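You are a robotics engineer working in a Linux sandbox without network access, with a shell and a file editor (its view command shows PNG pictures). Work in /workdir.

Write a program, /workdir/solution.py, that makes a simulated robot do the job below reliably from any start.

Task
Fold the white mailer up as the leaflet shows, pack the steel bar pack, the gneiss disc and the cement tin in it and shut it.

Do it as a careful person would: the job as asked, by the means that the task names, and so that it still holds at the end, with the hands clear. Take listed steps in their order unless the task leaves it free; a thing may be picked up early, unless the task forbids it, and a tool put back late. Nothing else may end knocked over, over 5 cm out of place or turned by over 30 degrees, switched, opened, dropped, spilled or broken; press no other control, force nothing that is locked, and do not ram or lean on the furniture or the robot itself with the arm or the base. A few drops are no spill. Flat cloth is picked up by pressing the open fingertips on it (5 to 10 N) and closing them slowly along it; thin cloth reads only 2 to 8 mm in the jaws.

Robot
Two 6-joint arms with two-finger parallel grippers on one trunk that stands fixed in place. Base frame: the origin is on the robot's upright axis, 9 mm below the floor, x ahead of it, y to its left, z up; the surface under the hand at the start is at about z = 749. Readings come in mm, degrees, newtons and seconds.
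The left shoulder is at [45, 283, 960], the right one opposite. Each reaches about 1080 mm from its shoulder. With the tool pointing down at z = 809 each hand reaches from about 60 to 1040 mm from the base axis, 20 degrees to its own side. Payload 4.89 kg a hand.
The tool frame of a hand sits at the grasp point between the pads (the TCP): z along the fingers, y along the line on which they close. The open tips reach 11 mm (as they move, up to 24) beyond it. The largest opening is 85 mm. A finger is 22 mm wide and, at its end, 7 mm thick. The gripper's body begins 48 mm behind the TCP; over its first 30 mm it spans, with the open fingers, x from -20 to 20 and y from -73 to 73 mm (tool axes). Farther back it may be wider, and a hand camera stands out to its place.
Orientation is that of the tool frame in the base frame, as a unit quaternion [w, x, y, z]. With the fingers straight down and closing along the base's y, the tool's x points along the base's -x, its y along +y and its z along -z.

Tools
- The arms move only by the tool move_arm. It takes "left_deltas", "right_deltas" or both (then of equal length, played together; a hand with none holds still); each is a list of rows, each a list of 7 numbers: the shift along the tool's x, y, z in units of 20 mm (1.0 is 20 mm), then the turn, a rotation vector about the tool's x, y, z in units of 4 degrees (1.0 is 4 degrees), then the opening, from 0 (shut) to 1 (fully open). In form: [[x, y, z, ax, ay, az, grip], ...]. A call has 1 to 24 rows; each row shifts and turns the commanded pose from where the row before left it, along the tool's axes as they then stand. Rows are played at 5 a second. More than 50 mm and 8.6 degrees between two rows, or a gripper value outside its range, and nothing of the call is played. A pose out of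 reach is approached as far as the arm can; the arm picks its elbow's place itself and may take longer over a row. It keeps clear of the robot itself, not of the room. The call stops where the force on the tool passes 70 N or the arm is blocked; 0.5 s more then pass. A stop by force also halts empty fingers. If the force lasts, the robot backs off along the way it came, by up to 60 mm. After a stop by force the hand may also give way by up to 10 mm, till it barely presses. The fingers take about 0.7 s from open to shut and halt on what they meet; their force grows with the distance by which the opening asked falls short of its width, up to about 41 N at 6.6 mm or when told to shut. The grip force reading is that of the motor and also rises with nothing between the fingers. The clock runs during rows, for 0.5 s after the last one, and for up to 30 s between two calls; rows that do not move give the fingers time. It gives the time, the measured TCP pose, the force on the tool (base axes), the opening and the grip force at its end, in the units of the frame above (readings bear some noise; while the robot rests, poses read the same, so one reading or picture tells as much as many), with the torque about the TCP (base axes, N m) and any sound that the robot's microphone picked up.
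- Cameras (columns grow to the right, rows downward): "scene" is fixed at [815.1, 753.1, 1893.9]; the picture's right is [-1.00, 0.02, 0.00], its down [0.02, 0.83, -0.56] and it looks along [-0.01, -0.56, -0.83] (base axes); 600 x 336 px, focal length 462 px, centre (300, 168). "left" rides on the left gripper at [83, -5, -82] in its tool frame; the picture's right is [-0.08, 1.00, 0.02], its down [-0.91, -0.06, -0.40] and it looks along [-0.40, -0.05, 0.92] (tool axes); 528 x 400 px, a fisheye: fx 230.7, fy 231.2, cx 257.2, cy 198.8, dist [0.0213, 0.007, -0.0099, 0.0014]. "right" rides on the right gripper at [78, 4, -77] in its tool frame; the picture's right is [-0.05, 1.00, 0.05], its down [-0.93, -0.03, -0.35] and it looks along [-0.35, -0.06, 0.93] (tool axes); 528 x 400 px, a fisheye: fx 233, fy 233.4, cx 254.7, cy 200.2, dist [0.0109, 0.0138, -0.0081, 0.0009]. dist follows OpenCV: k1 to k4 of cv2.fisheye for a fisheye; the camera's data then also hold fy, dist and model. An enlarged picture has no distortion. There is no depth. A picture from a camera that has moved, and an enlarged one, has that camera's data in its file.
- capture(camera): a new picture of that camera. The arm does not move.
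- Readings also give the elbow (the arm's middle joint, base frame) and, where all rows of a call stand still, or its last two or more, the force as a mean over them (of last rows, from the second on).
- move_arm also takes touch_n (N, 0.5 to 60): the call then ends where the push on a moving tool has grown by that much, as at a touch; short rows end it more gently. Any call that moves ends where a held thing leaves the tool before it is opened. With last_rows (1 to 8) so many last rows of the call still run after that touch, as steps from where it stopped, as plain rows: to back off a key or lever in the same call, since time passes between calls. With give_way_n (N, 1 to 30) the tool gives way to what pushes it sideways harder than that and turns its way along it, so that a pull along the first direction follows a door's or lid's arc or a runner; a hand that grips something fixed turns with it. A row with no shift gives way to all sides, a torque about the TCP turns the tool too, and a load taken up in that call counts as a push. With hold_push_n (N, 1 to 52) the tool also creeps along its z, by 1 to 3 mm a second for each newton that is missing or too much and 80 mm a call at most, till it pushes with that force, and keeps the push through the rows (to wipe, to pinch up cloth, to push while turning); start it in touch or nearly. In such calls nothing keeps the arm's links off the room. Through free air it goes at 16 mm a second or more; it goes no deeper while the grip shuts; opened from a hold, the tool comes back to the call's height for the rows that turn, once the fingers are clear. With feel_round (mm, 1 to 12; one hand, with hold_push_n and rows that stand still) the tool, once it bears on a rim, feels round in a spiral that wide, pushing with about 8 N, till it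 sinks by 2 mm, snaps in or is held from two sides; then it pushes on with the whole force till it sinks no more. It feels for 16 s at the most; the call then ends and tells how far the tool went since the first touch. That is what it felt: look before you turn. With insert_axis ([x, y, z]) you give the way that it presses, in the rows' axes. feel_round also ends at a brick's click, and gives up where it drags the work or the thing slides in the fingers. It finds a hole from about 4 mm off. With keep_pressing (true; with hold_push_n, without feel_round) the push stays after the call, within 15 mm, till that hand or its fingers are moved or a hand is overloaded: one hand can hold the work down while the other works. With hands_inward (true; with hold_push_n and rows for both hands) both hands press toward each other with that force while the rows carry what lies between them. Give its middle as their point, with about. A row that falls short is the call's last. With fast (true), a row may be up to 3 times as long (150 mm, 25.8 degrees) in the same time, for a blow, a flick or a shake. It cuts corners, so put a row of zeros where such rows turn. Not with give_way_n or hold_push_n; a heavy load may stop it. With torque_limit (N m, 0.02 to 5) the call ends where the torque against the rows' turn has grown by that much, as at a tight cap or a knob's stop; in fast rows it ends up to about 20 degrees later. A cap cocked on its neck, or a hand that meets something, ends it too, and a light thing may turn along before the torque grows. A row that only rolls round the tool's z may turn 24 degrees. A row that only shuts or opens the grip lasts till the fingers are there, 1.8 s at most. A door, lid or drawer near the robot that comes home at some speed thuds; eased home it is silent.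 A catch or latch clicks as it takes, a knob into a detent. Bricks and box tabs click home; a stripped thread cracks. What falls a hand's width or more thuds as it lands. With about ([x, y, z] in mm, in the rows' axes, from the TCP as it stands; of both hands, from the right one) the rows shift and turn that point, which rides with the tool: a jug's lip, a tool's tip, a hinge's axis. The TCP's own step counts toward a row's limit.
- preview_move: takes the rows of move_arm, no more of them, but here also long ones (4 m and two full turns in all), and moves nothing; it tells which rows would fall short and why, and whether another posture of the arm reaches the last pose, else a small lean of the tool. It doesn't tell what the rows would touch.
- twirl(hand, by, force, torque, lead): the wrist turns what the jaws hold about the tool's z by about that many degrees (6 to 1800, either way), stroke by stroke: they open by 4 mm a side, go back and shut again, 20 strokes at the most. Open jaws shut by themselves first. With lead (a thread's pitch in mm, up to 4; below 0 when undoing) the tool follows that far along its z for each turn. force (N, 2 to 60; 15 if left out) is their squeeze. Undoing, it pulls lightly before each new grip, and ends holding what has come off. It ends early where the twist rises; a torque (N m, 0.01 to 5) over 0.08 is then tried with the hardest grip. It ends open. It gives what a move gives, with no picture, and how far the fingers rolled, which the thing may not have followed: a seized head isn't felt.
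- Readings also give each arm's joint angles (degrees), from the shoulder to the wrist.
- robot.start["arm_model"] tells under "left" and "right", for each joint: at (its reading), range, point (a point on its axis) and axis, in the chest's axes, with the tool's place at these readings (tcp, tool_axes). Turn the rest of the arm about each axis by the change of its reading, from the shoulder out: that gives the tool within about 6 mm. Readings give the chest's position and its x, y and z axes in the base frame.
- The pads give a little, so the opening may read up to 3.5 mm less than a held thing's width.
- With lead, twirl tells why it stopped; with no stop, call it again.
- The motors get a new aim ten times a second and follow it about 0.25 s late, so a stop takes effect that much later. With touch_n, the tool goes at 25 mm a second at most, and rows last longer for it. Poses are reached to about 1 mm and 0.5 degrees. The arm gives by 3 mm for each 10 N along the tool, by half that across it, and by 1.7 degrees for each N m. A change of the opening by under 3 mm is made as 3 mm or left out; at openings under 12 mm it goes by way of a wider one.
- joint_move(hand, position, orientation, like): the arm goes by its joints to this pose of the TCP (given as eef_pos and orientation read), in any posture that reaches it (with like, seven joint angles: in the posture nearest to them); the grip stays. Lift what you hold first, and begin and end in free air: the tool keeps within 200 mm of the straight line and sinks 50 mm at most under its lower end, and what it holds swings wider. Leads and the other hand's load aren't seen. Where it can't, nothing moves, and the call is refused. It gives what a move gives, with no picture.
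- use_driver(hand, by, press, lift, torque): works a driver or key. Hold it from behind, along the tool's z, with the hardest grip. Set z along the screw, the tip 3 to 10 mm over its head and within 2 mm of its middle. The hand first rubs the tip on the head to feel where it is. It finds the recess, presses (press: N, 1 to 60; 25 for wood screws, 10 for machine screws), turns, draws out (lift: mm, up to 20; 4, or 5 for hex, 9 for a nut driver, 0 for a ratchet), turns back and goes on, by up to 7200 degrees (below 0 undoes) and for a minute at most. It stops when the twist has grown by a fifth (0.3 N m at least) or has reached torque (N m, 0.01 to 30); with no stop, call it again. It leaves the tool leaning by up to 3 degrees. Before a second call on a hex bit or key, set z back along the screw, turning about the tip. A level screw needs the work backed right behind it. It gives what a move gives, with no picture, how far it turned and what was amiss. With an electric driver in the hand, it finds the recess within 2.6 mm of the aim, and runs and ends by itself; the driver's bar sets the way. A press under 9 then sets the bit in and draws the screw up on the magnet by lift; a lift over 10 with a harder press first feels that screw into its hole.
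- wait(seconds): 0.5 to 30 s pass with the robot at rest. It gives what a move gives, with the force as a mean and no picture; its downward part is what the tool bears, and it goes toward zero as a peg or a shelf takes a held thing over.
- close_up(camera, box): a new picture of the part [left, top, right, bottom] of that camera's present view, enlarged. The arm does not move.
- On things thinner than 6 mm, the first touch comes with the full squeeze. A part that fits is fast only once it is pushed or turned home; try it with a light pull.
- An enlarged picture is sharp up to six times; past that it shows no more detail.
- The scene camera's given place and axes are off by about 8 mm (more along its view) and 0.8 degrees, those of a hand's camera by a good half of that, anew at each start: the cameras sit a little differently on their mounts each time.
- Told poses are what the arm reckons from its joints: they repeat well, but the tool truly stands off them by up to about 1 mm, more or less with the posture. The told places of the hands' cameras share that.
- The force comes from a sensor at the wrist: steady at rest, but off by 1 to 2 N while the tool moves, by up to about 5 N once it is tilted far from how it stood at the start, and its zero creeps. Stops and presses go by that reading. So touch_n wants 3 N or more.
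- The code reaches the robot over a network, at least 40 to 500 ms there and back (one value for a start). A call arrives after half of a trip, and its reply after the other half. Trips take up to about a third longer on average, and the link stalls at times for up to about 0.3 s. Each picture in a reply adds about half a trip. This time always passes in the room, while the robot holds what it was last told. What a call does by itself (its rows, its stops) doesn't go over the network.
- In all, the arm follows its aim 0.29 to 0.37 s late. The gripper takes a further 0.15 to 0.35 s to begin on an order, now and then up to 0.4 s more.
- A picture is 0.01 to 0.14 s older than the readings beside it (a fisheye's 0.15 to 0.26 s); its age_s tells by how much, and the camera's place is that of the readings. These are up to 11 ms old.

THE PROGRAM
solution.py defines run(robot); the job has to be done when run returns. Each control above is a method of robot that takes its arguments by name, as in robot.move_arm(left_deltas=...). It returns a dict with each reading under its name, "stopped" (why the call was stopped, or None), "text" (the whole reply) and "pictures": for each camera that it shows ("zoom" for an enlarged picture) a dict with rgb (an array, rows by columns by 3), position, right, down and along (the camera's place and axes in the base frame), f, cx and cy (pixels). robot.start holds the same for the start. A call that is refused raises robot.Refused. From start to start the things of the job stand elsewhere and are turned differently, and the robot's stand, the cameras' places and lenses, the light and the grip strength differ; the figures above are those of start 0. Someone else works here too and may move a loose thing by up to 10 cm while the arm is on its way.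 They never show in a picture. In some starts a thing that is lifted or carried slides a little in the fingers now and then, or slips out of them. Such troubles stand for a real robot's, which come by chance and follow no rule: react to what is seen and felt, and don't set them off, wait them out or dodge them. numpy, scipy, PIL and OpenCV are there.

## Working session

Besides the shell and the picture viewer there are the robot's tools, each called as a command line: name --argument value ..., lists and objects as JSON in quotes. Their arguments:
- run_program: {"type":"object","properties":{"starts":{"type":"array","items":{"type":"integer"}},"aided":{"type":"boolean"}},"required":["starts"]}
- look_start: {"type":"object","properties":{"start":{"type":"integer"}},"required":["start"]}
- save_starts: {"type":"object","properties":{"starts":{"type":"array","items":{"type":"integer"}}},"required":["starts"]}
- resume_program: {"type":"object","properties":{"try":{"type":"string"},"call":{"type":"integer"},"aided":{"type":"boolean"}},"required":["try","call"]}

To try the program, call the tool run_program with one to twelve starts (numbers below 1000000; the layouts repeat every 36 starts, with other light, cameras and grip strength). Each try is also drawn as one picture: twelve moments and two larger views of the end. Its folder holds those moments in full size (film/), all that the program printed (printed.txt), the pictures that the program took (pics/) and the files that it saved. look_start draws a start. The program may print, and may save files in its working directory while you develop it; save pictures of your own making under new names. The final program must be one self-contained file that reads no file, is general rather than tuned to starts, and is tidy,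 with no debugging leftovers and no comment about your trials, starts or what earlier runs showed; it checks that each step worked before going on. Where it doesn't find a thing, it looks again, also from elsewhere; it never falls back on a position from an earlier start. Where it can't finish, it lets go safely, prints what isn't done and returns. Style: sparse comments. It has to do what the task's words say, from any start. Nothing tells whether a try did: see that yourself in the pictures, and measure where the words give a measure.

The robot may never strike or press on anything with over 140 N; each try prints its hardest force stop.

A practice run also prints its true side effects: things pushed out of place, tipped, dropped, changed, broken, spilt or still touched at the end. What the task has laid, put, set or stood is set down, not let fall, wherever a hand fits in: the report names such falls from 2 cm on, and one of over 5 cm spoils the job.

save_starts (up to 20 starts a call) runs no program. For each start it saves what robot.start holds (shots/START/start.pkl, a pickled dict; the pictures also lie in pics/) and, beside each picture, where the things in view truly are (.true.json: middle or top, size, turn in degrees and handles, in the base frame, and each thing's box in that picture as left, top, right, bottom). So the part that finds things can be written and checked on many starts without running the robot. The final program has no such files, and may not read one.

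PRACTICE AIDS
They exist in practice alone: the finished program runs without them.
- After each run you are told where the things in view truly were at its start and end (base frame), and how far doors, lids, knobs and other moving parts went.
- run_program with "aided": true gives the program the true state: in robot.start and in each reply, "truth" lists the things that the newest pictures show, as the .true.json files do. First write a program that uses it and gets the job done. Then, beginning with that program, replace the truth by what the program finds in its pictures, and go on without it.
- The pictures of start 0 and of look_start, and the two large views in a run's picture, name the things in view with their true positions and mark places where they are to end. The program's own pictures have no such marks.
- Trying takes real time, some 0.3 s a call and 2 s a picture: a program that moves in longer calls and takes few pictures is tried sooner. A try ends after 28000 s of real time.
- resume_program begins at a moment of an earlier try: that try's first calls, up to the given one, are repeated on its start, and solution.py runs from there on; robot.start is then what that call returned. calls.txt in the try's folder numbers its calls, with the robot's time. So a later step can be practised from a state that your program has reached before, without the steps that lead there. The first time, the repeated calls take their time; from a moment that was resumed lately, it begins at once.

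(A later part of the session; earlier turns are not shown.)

```bash
cd /workdir && cat src/40_job.py src/45_carry.py
```

```text
# ---------------------------------------------------------------- the job

OVERHANG_Y = -80.0
LOOKOUTS = [{-1: ((-600, 170), -90), 1: ((-200, 300), -90)},
            {-1: ((-760, 130), -20), 1: ((-360, 170), -10)},
            {-1: ((-520, 130), -160), 1: ((-280, 250), 50)}]


class Job:
    def __init__(self, robot):
        self.robot, self.arms = robot, Arms(robot)
        self.mounts = {side: np.zeros(6) for side in HAND}
        self.box = self.table = self.station = self.shift = None
        self.things = {}
        self.angles = dict.fromkeys(PANELS, 0.0)

    @property
    def flat(self):
        return self.angles["back"] < 20

    def at(self, *args, **kwargs):
        return self.box @ hand_pose(*args, **kwargs)

    def local(self, point):
        return apply(np.linalg.inv(self.box), point)

    def away_from(self, place):
        off = np.linalg.inv(place) @ self.box
        return max(abs(off[0, 3]) / 3, abs(off[1, 3]), abs(bearing(off[:3, 0])) * 2)

    def go(self, side, *path, **options):
        return self.arms.move({side: list(path)}, **options)

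    def nudged(self, side, *shift):
        return self.arms.shifted(side, self.box[:3, :3] @ vec(*shift))

    def aside(self, side):
        return self.at((side * 220, -70, 170), (side * 15, 0))

    def view(self, reading, side):
        picture = reading["pictures"][HAND[side]]
        return View(picture, side, self.mounts[side], self.arms.pose(side), self.arms.width(side))

    def look(self, *sides):
        self.arms.come_to_rest()
        return [self.view(self.robot.capture(camera=HAND[side]), side) for side in sides or HAND]

    # ------------------------------------------------------------ looking round

    def lookout(self, side, number=0, shift=(0, 0)):
        spot, camera = LOOKOUTS[number][side]
        tip, home = apply(self.table.frame, (*np.add(spot, shift), 290)), vec(500, -side * 200, self.box[2, 3] + 290)
        camera += bearing(self.table.frame[:3, 0])
        poses = (pose for point in np.linspace(tip, home, 8) for pose in leanings(side, point, camera))
        return first_in_reach(side, poses)

    def look_round(self, shift=(0, 0)):
        views = []
        for number in reversed(range(len(LOOKOUTS))):
            self.travel({side: self.lookout(side, number, shift) for side in HAND}, 0)
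            views += self.look()
        return views

    def find_blank(self, views):
        for mount in self.mounts.values():
            mount[:] = 0
        self.box = calibrate(views, search_outline(views, flat_frame(680, 200, 742, 0), 450, range(0, 360, 4)), 8)
        return settle(views, self.box)[1] > 0.5

    def survey(self):
        """Finds the blank, the table and the things, feels the table's height and calibrates the cameras."""
        views, farther = [self.view(self.robot.start, side) for side in HAND], [700, 600]
        while not self.find_blank(views):
            if not farther:
                raise Failed("the flat mailer was not found")
            x = farther.pop()
            self.arms.move({side: [hand_pose((x, 100 - side * 200, 1050), (-15, 0), 180)] for side in HAND}, opening=0)
            views = self.look()
        self.table = Table(views, self.box)
        views += self.look_round()
        self.map_table(views, 8)
        self.box[2, 3] = self.feel_table()
        self.arms.low = self.box[2, 3] + 85
        self.map_table(views, 0.3)
        self.choose_places()

    def map_table(self, views, height_spread):
        self.box = calibrate(views, self.box, height_spread)
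        self.table = Table(views, self.box)
        self.table.refine_edge(views, self.box)
        self.things = {}
        for name in TINTS:
            self.seek(name, views)

    def others(self, name):
        return [thing for thing in self.things.values() if thing.name != name]

    def seek(self, name, views):
        """Finds a thing anywhere on the table, from more places if these views do not show it."""
        for shift in ((-70, 60), (90, -50), None):
            thing = find_thing(name, views, self.table.cells[:135], self.others(name), self.box if self.flat else None)
            if thing:
                self.things[name] = thing
                return thing
            if shift:
                views = self.look_round(shift)
        raise Failed(f"the {name} was not found")

    def feel_table(self):
        cells = grid(self.table.frame, (-300, -59), (60, 400), 20).reshape(-1, 3)
        gaps = [np.linalg.norm(cells - thing.middle, axis=1) - 40 for thing in self.things.values()]
        room = np.minimum.reduce([off_blank(self.box, cells), *gaps])
        way = np.linalg.norm(self.table.local(cells) - (-200, 150, 0), axis=1)
        spot = cells[np.argmax(np.minimum(room, 90) - way / 10)]
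        self.go(1, first_in_reach(1, leanings(1, spot + 30 * Z)))
        if not self.go(1, self.arms.shifted(1, -55 * Z), speed=12, touch_n=5):
            raise Failed("the table was not felt where it was seen")
        height = self.arms.tip(1)[2]
        self.go(1, self.lookout(1))
        return height

    # ------------------------------------------------------------ making room and placing the blank

    def choose_places(self):
        """Picks near places for the two stages of the work where the arms have good room."""
        stations = np.arange(-800, -149, 5.0)
        room = blank_room(np.array([self.table.frame @ frame((u, -OVERHANG_Y, 0)) for u in stations]))
        way = abs(stations - self.table.local(apply(self.box, BLANK_MIDDLE))[0])
        self.station = stations[np.argmax(np.minimum(ndimage.minimum_filter1d(room, 9), 15) - way / 500)]
        shifts = np.array([flat_frame(x, y + SIDE_X * sin(yaw), 0, yaw)
                           for x in np.arange(-100, min(101, -170 - self.station), 10)
                           for y in range(0, 121, 10) for yaw in range(0, 36, 5)])
        way = np.linalg.norm(shifts[:, :3, 3], axis=1) + 100 * shifts[:, 1, 0]
        self.shift = shifts[np.argmax(np.minimum(tray_room(self.work_place() @ shifts), 15) - way / 50)]

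    def work_place(self):
        """On the table's edge, which the front wall overhangs."""
        return self.table.frame @ frame((self.station, -OVERHANG_Y, 0))

    def tray_place(self):
        return self.work_place() @ self.shift

    def hand_for(self, room, preferred):
        return max(HAND, key=lambda side: min(room(side, self.work_place()), 12) + (side == preferred))

    def clearance(self, points):
        """How far the points are from where the mailer and the hands will pass."""
        x, y, _ = np.moveaxis(apply(np.linalg.inv(self.tray_place()), points), -1, 0)
        around_tray = np.maximum(abs(x) - 180, y - 240)
        if not self.flat:
            return around_tray
        zones, goal = [around_tray, np.maximum(abs(x) - 300, y - 100)], self.work_place()
        x, y, _ = np.moveaxis(apply(np.linalg.inv(goal), points) * (self.hand_for(back_room, 1), 1, 1), -1, 0)
        zones += [np.maximum(abs(x) - 280, y - 170), np.maximum(abs(x - 60) - 240, y - np.where(x > 60, 390, 340))]
        zones += [off_blank(blank, points) - min(2 * i, 25) for i, blank in enumerate(route_between(self.box, goal))]
        return np.minimum.reduce(zones)

    def free_spots(self, thing):
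        """Where a thing may wait, the nearest places first."""
        cells, room = self.table.cells[::4, ::4].reshape(-1, 3), self.table.room[::4, ::4].ravel()
        u, v, _ = self.table.local(cells).T
        free = (room > 85) & (u < -55) & (u > 55 - Table.SEARCHED) & (v > 55) & (self.clearance(cells) > 50)
        for other in self.others(thing.name):
            free &= np.linalg.norm(cells - other.middle, axis=1) > 105
        return cells[free][np.argsort(np.linalg.norm(cells[free] - thing.middle, axis=1))]

    def make_room(self):
        for _ in range(8):
            in_the_way = [thing for thing in self.things.values() if self.clearance(thing.middle) < thing.width / 2 + 8]
            if not in_the_way:
                return
            self.park(max(in_the_way, key=lambda thing: self.table.local(thing.middle)[1]).name)
        raise Failed("the things could not be moved out of the blank's way")

    def find_box(self, views):
        """Brings the flat blank's frame up to date. Returns how far it has moved."""
        before = self.box
        self.box, agreed = settle(views, before)
        if agreed < 0.75:
            found = settle(views, search_outline(views, before, 150, range(-45, 46, 3), 4.0))
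            self.box, agreed = max((self.box, agreed), found, key=lambda fit: fit[1])
        log("   box agreed", round(agreed, 2))
        if agreed < 0.5:
            raise Failed("the mailer was lost from sight")
        return apart(self.box, before)

    def slide(self, holds, route):
        """Sets the shut fingers down in these holds and takes the blank along the route. Tells whether it followed."""
        arms, level = self.arms, dict.fromkeys(holds, 0)

        def seats(blanks, gap, height):
            return {s: [frame((height + level[s]) * Z) @ seat(s, T, holds[s], gap) for T in blanks] for s in holds}
        above = seats(route[:1], 7, 8)
        arms.move({s: [path[0] @ frame(-110 * Z)] for s, path in above.items()}, opening=0)
        if self.find_box(self.look()) > 3:
            return None
        arms.move(above)
        arms.move(seats(route[:1], 7, -2), speed=15, rest=2)
        level = {s: arms.pose(s)[2, 3] - above[s][0][2, 3] + 8 for s in holds}
        self.trace("down")
        stuck = False
        if max(level.values()) < 2.2:
            level = {s: level[s] + np.clip((arms.force(s)[2] - 7) / 4, 0, 1.5) for s in holds}
            s = min(holds)
            paths, stuck = seats(route, *((7, -4) if holds[s][0] == "top" else (1, -2.5))), True
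            with contextlib.suppress(Failed):
                stuck = arms.move(paths, speed=25, touch_n=25)
            self.box = route[np.argmin([np.linalg.norm((pose - arms.pose(s))[:3, 3]) for pose in paths[s]])]
            self.trace("slid")
            arms.move({s: [arms.shifted(s, 7 * Z)] for s in holds}, speed=25)
        arms.move({s: [arms.aim[s] @ frame(-130 * Z)] for s in holds})
        allowed = max(apart(route[0], self.box) / 2, 10)
        return bool(self.find_box(self.look()) < allowed and not stuck)

    def study_blank(self):
        """Looks at the blank and the table's edge from close by, and calibrates the cameras on it anew."""
        views = []
        for x, y, lean, cameras in ((150, 130, -16, {1: 35, -1: 185}), (170, 50, -6, {1: -90, -1: -90})):
            poses = {s: [self.at((s * x, y, 170), (s * 3, lean), cameras[s])] for s in HAND}
            self.arms.move(poses, opening=0)
            views += self.look()
        self.find_box(views[2:])
        self.box = calibrate(views, self.box, 0.1)
        self.table.refine_edge(views, self.box)

    def place_blank(self):
        """Drags the blank by pressing on it or, if the pads slip on the card, pushes it by its nooks."""
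        pairs, spare, followed = ON_TOP, IN_NOOKS, False
        for _ in range(25):
            if self.away_from(self.work_place()) < 15:
                for name in TINTS:
                    if not self.ready_for_packing(self.things[name], self.things[name].place):
                        self.park(name)
                self.study_blank()
                self.trace("studied")
                if self.away_from(self.work_place()) < 6:
                    return
            self.make_room()
            route = route_between(self.box, self.work_place())[:24 if followed else 5]
            holds, count = choose_holds(route, pairs, self.table)
            log("   holds", holds, count, len(route))
            if count > min(3, len(route) - 1):
                followed = self.slide(holds, route[:count])
            else:
                followed = self.slide(*choose_push(self.box, self.work_place(), pairs))
            log("   followed", followed)
            if followed is False:
                pairs, spare = spare, pairs
        raise Failed("the blank could not be brought to the table's edge")

    # ------------------------------------------------------------ carrying things

    def grasp_merit(self, side, thing, place, camera, lean, later=False):
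        """Above 0 where the arm reaches this grasp of the thing at that place and the fingers have room."""
        pose = place @ thing.grasp(camera, lean)
        room = joint_room(side, np.array([pose, pose @ frame(-100 * Z), frame(30 * Z) @ pose])).min()
        reach = thing.span(camera) / 2 + 16
        fingers = apply(pose, [(0, -reach, 15), (0, reach, 15)])
        gaps = [np.linalg.norm(fingers - other.middle, axis=1).min() - other.length / 2 - 12
                for other in self.others(thing.name)]
        merit = min(room, 20, 300 - side * place[1, 3], *gaps)
        if later or not self.flat:
            box = self.tray_place() if self.flat else self.box
            way = np.linspace(frame(30 * Z) @ pose, beside_tray(side, box, frame(30 * Z) @ pose), 7)
            merit = min(merit, off_tray(side, box, np.array([pose, pose @ frame(-100 * Z), *way])) - 7)
        elif merit > 0 and off_blank(self.box, fingers).min() < 14:
            merit /= 4
        awkward = abs(lean) / 30 + abs(lean_and_roll(pose)[2]) / 120 + (thing.span(camera) - thing.width) / 10
        return merit / (1 + awkward)

    def side_of(self, point):
        return 1 if apply(np.linalg.inv(self.tray_place()), point)[0] > 0 else -1

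    def grasps(self, thing, sides, leans):
        """The hand, the camera's bearing and the lean of each possible grasp, the best first."""
        lengthwise = thing.length < 75 and len(leans) > 1
        cameras = range(0, 360, 15 if thing.name != PACK else 90 if lengthwise else 180)
        nearer = self.side_of(thing.middle)
        options = [(side == nearer, self.grasp_merit(side, thing, thing.place, camera, lean), side, camera, lean)
                   for side in sides for camera in cameras for lean in leans]
        return [option[2:] for option in sorted(options, reverse=True) if option[1] > 0]

    def parking_options(self, thing):
        spots = self.free_spots(thing)
        for leans in ((0, 15, -15), (24, -28), (-40, -40)):
            for hand in (self.side_of(thing.middle), -self.side_of(thing.middle)):
                near = spots[np.linalg.norm(spots[:, :2] - (60, -420 * hand), axis=1) < 800 + 5 * abs(leans[1])][:50]
                for side, camera, lean in self.grasps(thing, [hand], leans)[:10]:
                    roll = lean_and_roll(thing.place @ thing.grasp(camera, lean))[2]
                    for spot, spin in itertools.product(near, (0, 25, -25, 50, -50, 75, -75)):
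                        place = flat_frame(*spot, bearing(thing.place[:3, 0]) + spin)
                        if abs(roll + spin) < 175 and self.grasp_merit(side, thing, place, camera, lean) > 0:
                            yield side, camera, lean, place

    def ready_for_packing(self, thing, place):
        side, cameras = self.side_of(place[:3, 3]), range(0, 360, 180 if thing.name == PACK else 45)
        return max(self.grasp_merit(side, thing, place, camera, PACKING_LEAN, later=True) for camera in cameras) > 3

    def parking_plan(self, thing):
        """A hand, a grasp and a free place; if there is one, a place from which the thing can be taken for packing."""
        first = None
        for option in itertools.islice(self.parking_options(thing), 400):
            if self.ready_for_packing(thing, option[-1]):
                return option
            first = first or option
        if first is None:
            raise Failed(f"there is no way to move the {thing.name} aside")
        return first

    def way_to(self, side, goal):
        """A path that keeps the hand and its camera clear of the upright lid."""
        ends = (self.arms.aim[side], goal)
        x, y, _ = self.local([pose[:3, 3] for pose in ends]).T
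        if self.flat or y.max() < 0 or (y.min() > 170 and abs(x[1] - x[0]) < 60):
            return [goal]
        return [within_reach(side, beside_tray(side, self.box, pose)) for pose in ends] + [goal]

    def travel(self, goals, opening):
        self.arms.move({side: self.way_to(side, goal) for side, goal in goals.items()}, opening=opening, rest=1)

    def pick(self, name, side, camera, lean):
        """Looks at the thing from close by and lifts it. Gives False if it has moved or was missed."""
        arms, expected = self.arms, self.things[name]
        grasp = expected.place @ expected.grasp(camera, lean)
        self.travel({side: grasp @ frame(-100 * Z), -side: self.resting(-side)}, FULL_OPENING)
        cells = grid(frame(expected.middle), (-180, 181), (-180, 181), 3.0)
        thing = find_thing(name, self.look(side), cells, self.others(name), self.box if self.flat else None)
        if thing is None:
            self.withdraw()
            self.seek(name, self.look())
            return False
        spin = wrap(2 * (bearing(thing.place[:3, 0]) - bearing(expected.place[:3, 0]))) / 2 * (name == PACK)
        thing.place = flat_frame(*thing.middle, bearing(expected.place[:3, 0]) + spin)
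        self.things[name] = thing
        self.trace_thing(thing)
        if np.linalg.norm(thing.middle - expected.middle) > 15 or abs(spin) > 12:
            return False
        grasp, span = thing.place @ thing.grasp(camera, lean), thing.span(camera)
        if self.flat and off_blank(self.box, thing.middle) < span / 2 + 25:
            grasp = frame(1.5 * Z) @ grasp
        self.go(side, grasp @ frame(-28 * Z), opening=min(FULL_OPENING, span + 18), speed=120)
        if not self.go(side, grasp, touch_n=12) and abs(arms.grip(side, 0) - span) < 9:
            setattr(thing, "length" if camera % 180 == 90 and name == PACK else "width", arms.width(side) + 0.5)
            arms.carrier = side
            self.go(side, arms.shifted(side, 30 * Z), speed=100)
            return True
        arms.grip(side, FULL_OPENING)
        self.go(side, grasp @ frame(-100 * Z))
        return False

    def set_down(self, side, pose, room):
        arms = self.arms
        self.go(side, frame(8 * Z) @ pose, speed=100)
        if arms.width(side) < 30:
            raise Failed("a thing slipped from the fingers")
        self.go(side, frame(-4 * Z) @ pose, speed=12, touch_n=8)
        self.trace("set down")
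        arms.carrier = None
        arms.grip(side, min(FULL_OPENING, arms.width(side) + room))

    def recover(self, name):
        """Finds a thing again that has slipped from the fingers or had to be let go."""
        side = min(HAND, key=lambda s: self.arms.tip(s)[2])
        over_tray = not self.flat and abs(self.local(self.arms.tip(side))[:2]).max() < 135
        self.back_off()
        if over_tray:
            self.inspect()
            if self.look_in(self.things[name]):
                return
            self.withdraw()
        else:
            self.arms.grip(side, FULL_OPENING)
        self.seek(name, self.look())

    def resting(self, side):
        return hand_pose((420, -side * 580, self.box[2, 3] + 250), camera=180) if self.flat else self.aside(side)

    def withdraw(self):
        self.travel({side: self.lookout(side) for side in HAND}, 0)

    def park(self, name):
        side, camera, lean, place = self.parking_plan(self.things[name])
        log("   park", name, side, camera, lean, self.table.local(place[:3, 3]))
        try:
            if self.pick(name, side, camera, lean):
                pose = place @ self.things[name].grasp(camera, lean)
                self.go(side, *self.way_to(side, frame(30 * Z) @ pose))
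                self.set_down(side, pose, 18)
                self.things[name].place = place
                self.go(side, pose @ frame(-100 * Z))
        except Failed:
            log("!! failed:", sys.exc_info()[1])
            self.recover(name)
```

```bash
cd /workdir && cat src/50_fold.py src/60_pack.py src/70_lid.py src/80_run.py
```

```text
    # ------------------------------------------------------------ folding the tray

    def raise_back(self):
        """Tips the blank over the table's edge to get a finger under the lid, then bends the back wall over."""
        arms, side = self.arms, self.hand_for(back_room, 1)

        def finger(*args):
            return self.box @ mirrored(side, hand_pose(*args))

        def push(*args):
            return self.box @ back_pose(side, *args)

        def presser(y, z):
            return self.at((0, y, z), opening=FULL_OPENING, corner=(-11, 0))
        self.go(-side, presser(-110, 90), presser(-110, 15), opening=FULL_OPENING)
        self.go(side, finger((140, 280, 110), (30, 10), 10), finger((110, 286, 43), (53, 16), 22), opening=0)
        self.go(-side, presser(-110, -8), speed=25)
        self.trace("tipped")
        self.go(side, finger((66, 270, 43), (53, 16), 22), speed=100)
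        self.trace("under")
        self.go(-side, presser(-108, 30), self.box @ floor_pose(25), self.box @ floor_pose(6), speed=70)
        arms.press(-side, 35)
        self.trace("pressed")
        self.go(side, *[push(a, 203 - a / 6, 68, (42, 20), 30 - a / 4) for a in range(30, 100, 10)],
                push(105, 170, 50, (30, 25), 7), push(114, 110, 25, (15, 25), 7), push(114, 52, 5, (5, 25), 7),
                push(128, 52, 0, (0, 18), 6), push(142, 50, 0, (0, 10), 3), push(152, 48, 0, (0, 5), 3), speed=130)
        arms.wait(7)
        self.trace("held")
        self.go(side, push(120, 52, 0, (0, 25), 7), finger((10, 100, 70), (5, 32), 0),
                finger((90, 160, 110), (15, 22), 0), finger((240, 150, 170), (15, 10), -45), self.aside(side))
        arms.let_up(-side)
        self.go(-side, self.nudged(-side, -side * 45, 0, 35))

    def hold_floor(self, side, y, lean):
        tips = (side * 72, -3, 110), (side * 35, y, 28), (side * 35, y, 6)
        self.go(side, *[self.at(tip, (side * lean, 0), corner=(0, -side * PAD)) for tip in tips], opening=0)
        self.arms.press(side, 35)

    def leave_floor(self, side):
        self.arms.let_up(side)
        self.go(side, self.nudged(side, side * 30, -5, 70))

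    def raise_front(self):
        side = self.hand_for(front_room, -1)

        def push(angle, r=50):
            return self.box @ front_pose(side, angle, r)
        self.hold_floor(-side, 14, 22)
        self.go(side, frame(80 * Z) @ push(0, 74), frame(15 * Z) @ push(0, 74), push(-2, 68), opening=0)
        self.go(side, *[push(a, 61) for a in range(0, 70, 10)], *map(push, np.linspace(75, 150, 8)), speed=90)
        self.arms.wait(6)
        self.trace("held")
        clear = self.at((side * 60, -130, 110), (0, -15), outward(side))
        self.go(side, push(110, 52), push(75, 62), clear, self.aside(side))
        self.leave_floor(-side)

    def fold_ears(self, side):
        """Sweeps the ears well past square, so that they spring back to square."""
        self.hold_floor(-side, 0, 25)
        for end in (-1, 1):
            def sweep(angle, r=42):
                return self.box @ ear_pose(side, end, angle, r)
            self.go(side, frame(70 * Z) @ sweep(0, 105), sweep(-28, 88), opening=0)
            self.go(side, sweep(-35, 50), sweep(0, 47), *map(sweep, np.linspace(18, 163, 9)), speed=90)
            self.trace("ear")
            self.arms.wait(3)
            clear = self.at((side * 190, 0, 110), (side * 25, 0))
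            self.go(side, sweep(110), sweep(75), frame(25 * Z) @ sweep(55, 65), clear)
        self.leave_floor(-side)

    def pinch(self, side, pose):
        self.go(side, pose, opening=0, rest=4)
        if not 1.5 < self.arms.width(side) < 7:
            raise Failed("the card is not between the fingers")

    def pinch_front(self, side):
        """Takes the front wall between the fingers and sets it upright."""
        self.go(side, self.box @ pinch_pose(side, -70, 110), self.box @ pinch_pose(side, -68), opening=45)
        self.go(side, self.box @ pinch_pose(side, -66), opening=16, rest=2)
        self.pinch(side, self.box @ pinch_pose(side))
        self.trace("pinched")

    def leave_front(self, side):
        self.arms.grip(side, 40)
        self.go(side, self.nudged(side, side * 30, 0, 70))

    def prop_back(self):
        """Holds the back wall upright with the right hand, so that its ear passes under the left wall's top."""
        start = min(self.angles["back"] - 13, 65)
        self.go(1, self.at((90, -30, 250), (25, 0), 0), frame(45 * Z) @ self.box @ prop_pose(85),
                frame(60 * Z) @ self.box @ prop_pose(start), self.box @ prop_pose(start), opening=0)
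        self.go(1, *[self.box @ prop_pose(a) for a in np.linspace(start, 91, 5)], speed=80)
        self.trace("upright")

    def raise_side(self, side):
        """The other hand lifts the mailer by its front wall, for a finger to get under the side's edge."""
        def push(angle, r):
            return self.box @ side_pose(side, angle, r)
        held = pinch_pose(-side)
        self.pinch_front(-side)
        self.box = self.tray_place()
        self.go(-side, self.box @ held, speed=100)
        self.go(-side, self.box @ frame((34 if side < 0 else 20) * Z, turn(Y, -side * 5)) @ held, speed=80)
        self.trace("lifted")
        self.go(side, self.at((side * 262, 0, 110), (side * 15, 0)), push(14, 150), push(15, 131), opening=0)
        self.go(-side, self.box @ held, speed=80)
        self.trace("lowered")
        self.go(side, *[push(a, 130) for a in range(20, 81, 10)], speed=120)

    def roll_side(self, side):
        """Raises a side wall, and rolls its inner half over with one finger while the other comes down outside it."""
        wide = 52

        def finger(x, z, lean=0):
            return self.at((side * x, 0, z), (-side * lean, -3), opening=wide, corner=(0, side * wide / 2))

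        def rolled(angle):
            r, lean = (np.interp(angle, (90, 155), ends) for ends in ((41, 52), (0, 10)))
            angles = {("outer", side): 90, ("top", side): angle / 2, ("inner", side): angle / 2}
            point = outside(("inner", side), angles, side * (INNER_X + r), 0)
            return finger(side * point[0], point[2], lean)
        self.raise_side(side)
        self.arms.grip(side, wide)
        self.go(side, finger(112, 112), finger(88, 108), finger(68, 92), rolled(90), speed=70)
        self.trace("level")
        if side < 0:
            self.leave_front(1)
            self.prop_back()
        self.go(side, *map(rolled, (105, 120, 135, 148)), speed=60)
        self.go(side, self.at((side * 95, 0, 18), (-side * 10, -3), opening=30), opening=34, rest=2)
        self.trace("near")
        self.latch(side)
        if side < 0:
            self.go(1, self.box @ prop_pose(80), frame(45 * Z) @ self.box @ prop_pose(80), self.above(1))
        else:
            self.leave_front(-1)

    def latch(self, side):
        """Squeezes the doubled wall and rocks the hand inward, which drags the tabs down into their slots."""
        arms, upright = self.arms, self.at((side * 100, 0, 20), (0, -3), opening=10)
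        arms.heard = ""
        for _ in range(3):
            arms.grip(side, 0)
            self.go(side, upright, speed=5)
            self.trace("righted")
            for lean in (8, 11, 14, 17, 20):
                if arms.heard.count("click") < 2:
                    corner = (0, -side * (5 + 18 * sin(lean)))
                    pad_top = self.at((side * 104, 0, 58), (-side * lean, -3), opening=10, corner=corner)
                    self.go(side, pad_top @ frame(37 * Z), speed=10)
                    self.trace("lean")
            arms.grip(side, arms.width(side) + 5)
            self.go(side, upright, speed=20)
            if arms.heard.count("click") >= 2:
                break
        arms.grip(side, 60)
        self.go(side, self.at((side * 100, 0, 85), (0, -3)), self.aside(side))

    def tamp(self, *sides):
        """Presses the inner walls fully down, and feels that their tops are level with the rim."""
        for side in sides:
            def finger(z):
                return self.at((side * 100, 0, z), (0, -3))
            self.go(side, finger(100), finger(72), opening=0)
            self.go(side, finger(53), speed=15, touch_n=20)
            self.trace("tamp")
            height = self.local(self.arms.tip(side))[2]
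            self.go(side, finger(100), self.aside(side))
            if not HEIGHT - 4 < height < HEIGHT + 5:
                raise Failed("a side wall's tabs are not in their slots")

    # ------------------------------------------------------------ packing

    def berth(self, thing):
        """Where in the tray a thing goes, clear of the wings, the flap and the fingers that bring the next."""
        half = thing.width / 2
        if thing.name == PACK:
            return vec(half - 80, 4)
        if thing.name == DISC:
            return vec(80 - half, -21)
        pack, disc = self.things[PACK], self.things[DISC]
        (x, y), apart = self.local(disc.middle)[:2], disc.width / 2 + half + 2
        least = self.local(pack.middle)[0] + pack.width / 2 + 18 + half
        most = x - np.sqrt(max(apart ** 2 - (28 - y) ** 2, 0))
        return vec(np.clip((least + most) / 2, 12, 28), 28)

    def in_tray(self, thing):
        return not self.flat and (abs(self.local(thing.middle)[:2]) < (SIDE_X, HALF_DEPTH)).all()

    def look_in(self, thing):
        """Looks down into the tray with the left hand. Tells whether the thing lies in it."""
        self.travel({-1: self.at((-30, 0, 130), (0, -5)), 1: self.aside(1)}, FULL_OPENING)
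        view, = self.look(-1)
        self.locate([view], [self.angles])
        place = find_in_tray(thing, view, self.box, self.others(thing.name))
        if place is not None:
            thing.place = place
        self.trace("looked in")
        self.trace_thing(thing)
        return place is not None

    def shove(self, thing):
        """The left hand's shut fingers push a thing sideways to its berth, while the right hand holds the mailer."""
        start, goal = self.local(thing.middle)[:2], self.berth(thing)
        spin = 0 if thing.name == PACK else np.clip(bearing(goal - start), -25, 12)
        way = np.sign(goal[0]) * vec(cos(spin), sin(spin))
        end = start + way * (goal[0] - start[0]) / way[0]

        def pusher(middle, gap, z):
            x, y = np.clip(middle - way * (thing.width / 2 + 13 + gap), (-74, -40), (74, 28))
            return self.box @ tray_pose(x, y, z, spin)
        self.pinch_flap(1)
        self.go(-1, pusher(start, 3, 85), pusher(start, 3, 30), opening=0)
        touched = self.go(-1, pusher(start, 3, 9), touch_n=8)
        self.trace("down")
        # In a narrow gap only the slim ends of the fingers get in.
        height = self.local(self.arms.tip(-1))[2] + 1.5 if touched else 9
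        if height < CARD + THING_HEIGHT - 2:
            self.go(-1, pusher(start, 3, height), pusher(end, 0, height), speed=50)
            self.trace("pushed")
        self.go(-1, self.nudged(-1, *-4 * way, 0), self.nudged(-1, *-4 * way, 75))
        self.leave_flap(1)

    def stow(self, thing):
        """Shoves a thing aside until it leaves room for the next. Gives False if it is not in the tray."""
        for leeway in (3, 4, 6, 9):
            if not self.look_in(thing):
                return False
            goal = self.berth(thing)[0]
            if thing.name == TIN or np.sign(goal) * (goal - self.local(thing.middle)[0]) < leeway:
                return True
            self.shove(thing)
        return self.look_in(thing)

    def put_in(self, thing, side):
        x, y = (side * 27, 4) if thing.name == PACK else (27, -19) if thing.name == DISC else self.berth(thing)

        def over(x, y, z):
            return self.box @ flat_frame(x, y, z, -90) @ thing.grasp(0, PACKING_LEAN)
        approach = self.way_to(side, over(side * 250, -10, 30))
        self.go(side, *approach, over(side * 175, -10, 78), over(x, -10, 78), over(x, y, 55))
        self.set_down(side, over(x, y, CARD), 8)
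        thing.place = self.box @ flat_frame(x, y, CARD, -90)
        self.go(side, over(x, y, 30), speed=100)
        self.go(side, self.box @ tray_pose(side * 25, -10, 100), *[self.aside(1)] * (side > 0))

    def pack(self, name):
        for _ in range(10):
            thing, side = self.things[name], self.side_of(self.things[name].middle)
            try:
                if self.in_tray(thing):
                    if self.stow(thing):
                        return self.inspect()
                    raise Failed(f"the {name} is not in the tray")
                self.fetch()
                grasps = self.grasps(thing, [side], [PACKING_LEAN])
                if not grasps:
                    self.park(name)
                elif self.pick(name, *grasps[0]):
                    self.put_in(self.things[name], side)
            except Failed:
                log("!! failed:", sys.exc_info()[1])
                self.recover(name)
        raise Failed(f"the {name} could not be packed")

    # ------------------------------------------------------------ the lid

    def above(self, side):
        return self.at((side * 200, -10, 260), (side * 20, -5), outward(side))

    def pinch_flap(self, side, back=90):
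        pose = self.box @ flap_pose(side, 0, self.angles["back"] + 0.7 * self.angles["lid"])
        self.go(side, self.above(side), pose @ frame(-55 * Z), pose, opening=45)
        self.go(side, pose, opening=16, rest=2)
        self.pinch(side, self.box @ flap_pose(side, 0, back))
        self.trace("flap held")

    def leave_flap(self, side):
        self.arms.grip(side, 40)
        self.go(side, self.arms.aim[side] @ frame(-55 * Z), self.above(side))

    def fold_wing(self, side):
        def sweep(angle, r=42):
            return self.box @ wing_pose(side, angle, r)
        farthest = 164 if self.angles["wing", side] < 45 else 176
        self.pinch_flap(-side)
        self.go(side, frame(60 * Z) @ sweep(20, 110), sweep(-14, 85), sweep(-22), opening=0)
        self.go(side, *map(sweep, np.linspace(-10, farthest, 12)), speed=90)
        self.trace("wing")
        self.arms.wait(6)
        self.go(side, sweep(140), sweep(100), sweep(70, 55), sweep(50, 110))
        self.leave_flap(-side)

    def hold_rim(self):
        """The left hand presses on the left wall with spread fingers, so that the tray neither slides nor turns."""
        def fingers(x, z):
            return self.at((-x, 0, z), (-20, 0), outward(-1), FULL_OPENING, (-4, 0))
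        self.go(-1, fingers(165, 106), fingers(105, 78), fingers(105, 69), opening=FULL_OPENING)
        self.arms.press(-1, 25)
        self.trace("rim held")

    def leave_rim(self):
        self.arms.let_up(-1)
        self.go(-1, self.nudged(-1, -60, 0, 30))

    def fold_flap(self):
        self.pinch_flap(1)
        self.hold_rim()
        self.go(1, *[self.box @ flap_pose(1, a) for a in np.linspace(10, 88, 8)])
        self.trace("flap")
        self.arms.wait(4)
        self.go(1, *[self.box @ flap_pose(1, a) for a in (75, 62, 50)])
        self.leave_flap(1)
        self.leave_rim()

    def crease_lid(self):
        """Bends the lid down once with the flap outside, after which it stays half shut."""
        def push(angle, gap=0):
            return self.box @ lid_pose(angle, gap)
        self.hold_rim()
        self.go(1, self.at((190, 100, 215), (10, 5), 0), frame(25 * Z) @ push(0, 25), push(0, 10), opening=0)
        self.go(1, push(10), push(25), speed=80)
        if self.go(1, push(35), push(45), push(55), touch_n=8):
            raise Failed("a wing has caught on the rim")
        self.go(1, push(65), push(75), push(84), speed=80)
        self.trace("lid 84")
        self.arms.wait(4)
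        self.go(1, push(70), push(55), push(40), frame(35 * Z) @ push(40), self.above(1))
        self.leave_rim()

    def shut_lid(self):
        """Curls the flap in behind the front wall with one finger, and presses the lid home with the other."""
        def rear_finger(y, z):
            return self.at((15, y, z), (0, 0), 0, STRADDLE, (0, -STRADDLE / 2))
        self.hold_rim()
        tucked = self.angles["lid"] > 70
        if tucked:
            self.go(1, self.above(1), rear_finger(0, 130), opening=STRADDLE)
        else:
            start = self.box @ tuck_pose(self.angles["lid"] - 2, self.angles["flap"], 49)
            self.go(1, self.above(1), frame(45 * Z) @ start, opening=STRADDLE)
            self.go(1, start, speed=100)
            self.trace("straddle")
            for stage in ((56, 66, 49), (55, 82, 48), (53, 98, 47), (53, 116, 46), (62, 116, 43), (68, 111, 39)):
                self.go(1, self.box @ tuck_pose(*stage), speed=40)
                self.trace("tuck %d %d" % stage[:2])
        self.go(1, rear_finger(0, 74), speed=40)
        self.trace("over")
        self.go(1, rear_finger(-35, 69), speed=40)
        self.trace("near")
        self.go(1, rear_finger(-40, 54), speed=10, touch_n=15 if tucked else 7)
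        self.trace("home")
        self.arms.wait(5)
        self.go(1, self.nudged(1, 0, 0, 100))
        self.leave_rim()

    # ------------------------------------------------------------ checking and recovering

    def locate(self, views, shapes, creases=None):
        """Finds the mailer's place; with creases, also their angles and those of all loose panels."""
        edges, fits = [Edges(view) for view in views], []
        for shape in shapes:
            loose = ["lid", "flap"] if shape["inner", -1] > 45 else carried_by("front") + carried_by("back")
            ranges = {}
            if creases is not None:
                ranges = {name: shape[name] + vec(-12, 13) for name in loose} | dict.fromkeys(creases, (-12, 121))
            near, far = (fit_mailer(edges, T, shape, ranges) for T in (self.box, search_mailer(views, self.box, shape)))
            fits.append(first_unless_beaten([near, far], 0.03))
            log("   fits %.2f %.2f" % (near[0], far[0]), {n: round(float(fits[-1][2][n])) for n in ranges})
        fit, box, angles = first_unless_beaten(fits, 0.07)
        if fit > LEAST_FIT:
            self.box, self.angles = box, angles
        return fit > LEAST_FIT

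    def inspect(self, creases=(), *other_shapes):
        """Withdraws the hands, and finds the mailer's place and these creases' angles."""
        for stand in (self.aside, self.lookout):
            self.travel({side: stand(side) for side in HAND}, 0)
            if self.locate(self.look(), [*other_shapes, self.angles], creases):
                self.trace("inspected")
                return
        raise Failed("the mailer was lost from sight")

    def fetch(self):
        """Brings the mailer back if it has been moved, by its front wall or, before that is up, by its flap."""
        place = self.tray_place() if self.angles["outer", -1] > 45 else self.work_place()
        by_front = self.angles["front"] > 60
        if self.away_from(place) < (25 if by_front else 14) or self.angles["flap"] > 20:
            return
        log("!! fetch")
        if self.flat:
            return self.place_blank()
        held = {side: pinch_pose(side) if by_front else flap_pose(side, 0, self.angles["back"]) for side in HAND}
        side = max(HAND, key=lambda s: joint_room(s, np.array([self.box, place]) @ held[s]).min())
        self.pinch_front(side) if by_front else self.pinch_flap(side, self.angles["back"])
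        self.box = place
        self.go(side, self.arms.shifted(side, 4 * Z), frame(4 * Z) @ place @ held[side], place @ held[side], speed=60)
        self.leave_front(side) if by_front else self.leave_flap(side)
        self.inspect()

    def back_off(self):
        """Sets down or lets go of whatever the hands hold, and draws them back."""
        arms = self.arms
        for side in sorted(HAND, key=lambda s: s == arms.pressing):
            with contextlib.suppress(Failed):
                if arms.pressing == side:
                    arms.let_up(side)
                if arms.carrier == side:
                    arms.carrier = None
                    if arms.grip(side, 0) > 30:
                        self.go(side, arms.shifted(side, (self.box[2, 3] - arms.tip(side)[2]) * Z), touch_n=8)
                if arms.opening[side] < arms.width(side) - 1.5:
                    arms.grip(side, min(arms.width(side) + 14, FULL_OPENING))
                if arms.tip(side)[2] < arms.low + 160:
                    self.go(side, arms.aim[side] @ frame(-85 * Z), speed=80)

    def fold(self, action, creases, least, usual, others=()):
        """Repeats an action until the creases are seen to stay bent. The others bend along with them."""
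        trouble = "the card did not stay folded"
        for _ in range(3):
            try:
                self.fetch()
                action()
            except Failed as error:
                log("!! failed:", error)
                trouble = error
                self.back_off()
            self.inspect(creases, self.angles | dict.fromkeys([*creases, *others], usual))
            if all(self.angles[name] >= least for name in creases):
                return
            log("!! not folded")
        raise Failed(trouble)

    def steps(self):
        def fold(*args):
            return partial(self.fold, *args)
        yield "finding the mailer and the things", self.survey
        yield "laying the blank at the table's edge", self.place_blank
        yield "raising the back wall", fold(self.raise_back, ["back"], 70, 82)
        yield "raising the front wall", fold(self.raise_front, ["front"], 70, 85)
        for s in (-1, 1):
            ears = [("front ear", s), ("back ear", s)]
            yield f"folding the {HAND[s]} ears in", fold(partial(self.fold_ears, s), ears, 78, 91)
        for s in (-1, 1):
            square = ["front", "back"] + [(name, s) for name in ("front ear", "back ear", "top", "inner")]
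            yield f"rolling the {HAND[s]} wall over", fold(partial(self.roll_side, s), [("outer", s)], 82, 90, square)
            yield "pressing its tabs home", partial(self.tamp, *{s, -1})
        for name in (PACK, DISC, TIN):
            yield f"packing the {name}", partial(self.pack, name)
        for s in HAND:
            yield f"folding the {HAND[s]} wing", fold(partial(self.fold_wing, s), [("wing", s)], 89, 95)
        yield "folding the flap", fold(self.fold_flap, ["flap"], 38, 49)
        yield "creasing the lid", fold(self.crease_lid, ["lid"], 38, 49)
        yield "shutting the lid", fold(self.shut_lid, ["lid"], 88, 90, ["flap"])


def run(robot):
    job = Job(robot)
    steps = list(job.steps())
    for number, (_, step) in enumerate(steps):
        try:
            step()
        except Exception as error:
            job.back_off()
            print(f"Stopped: {error}. Not done:", "; ".join(name for name, _ in steps[number:]))
            return
    print("The mailer is folded, packed and shut.")
```

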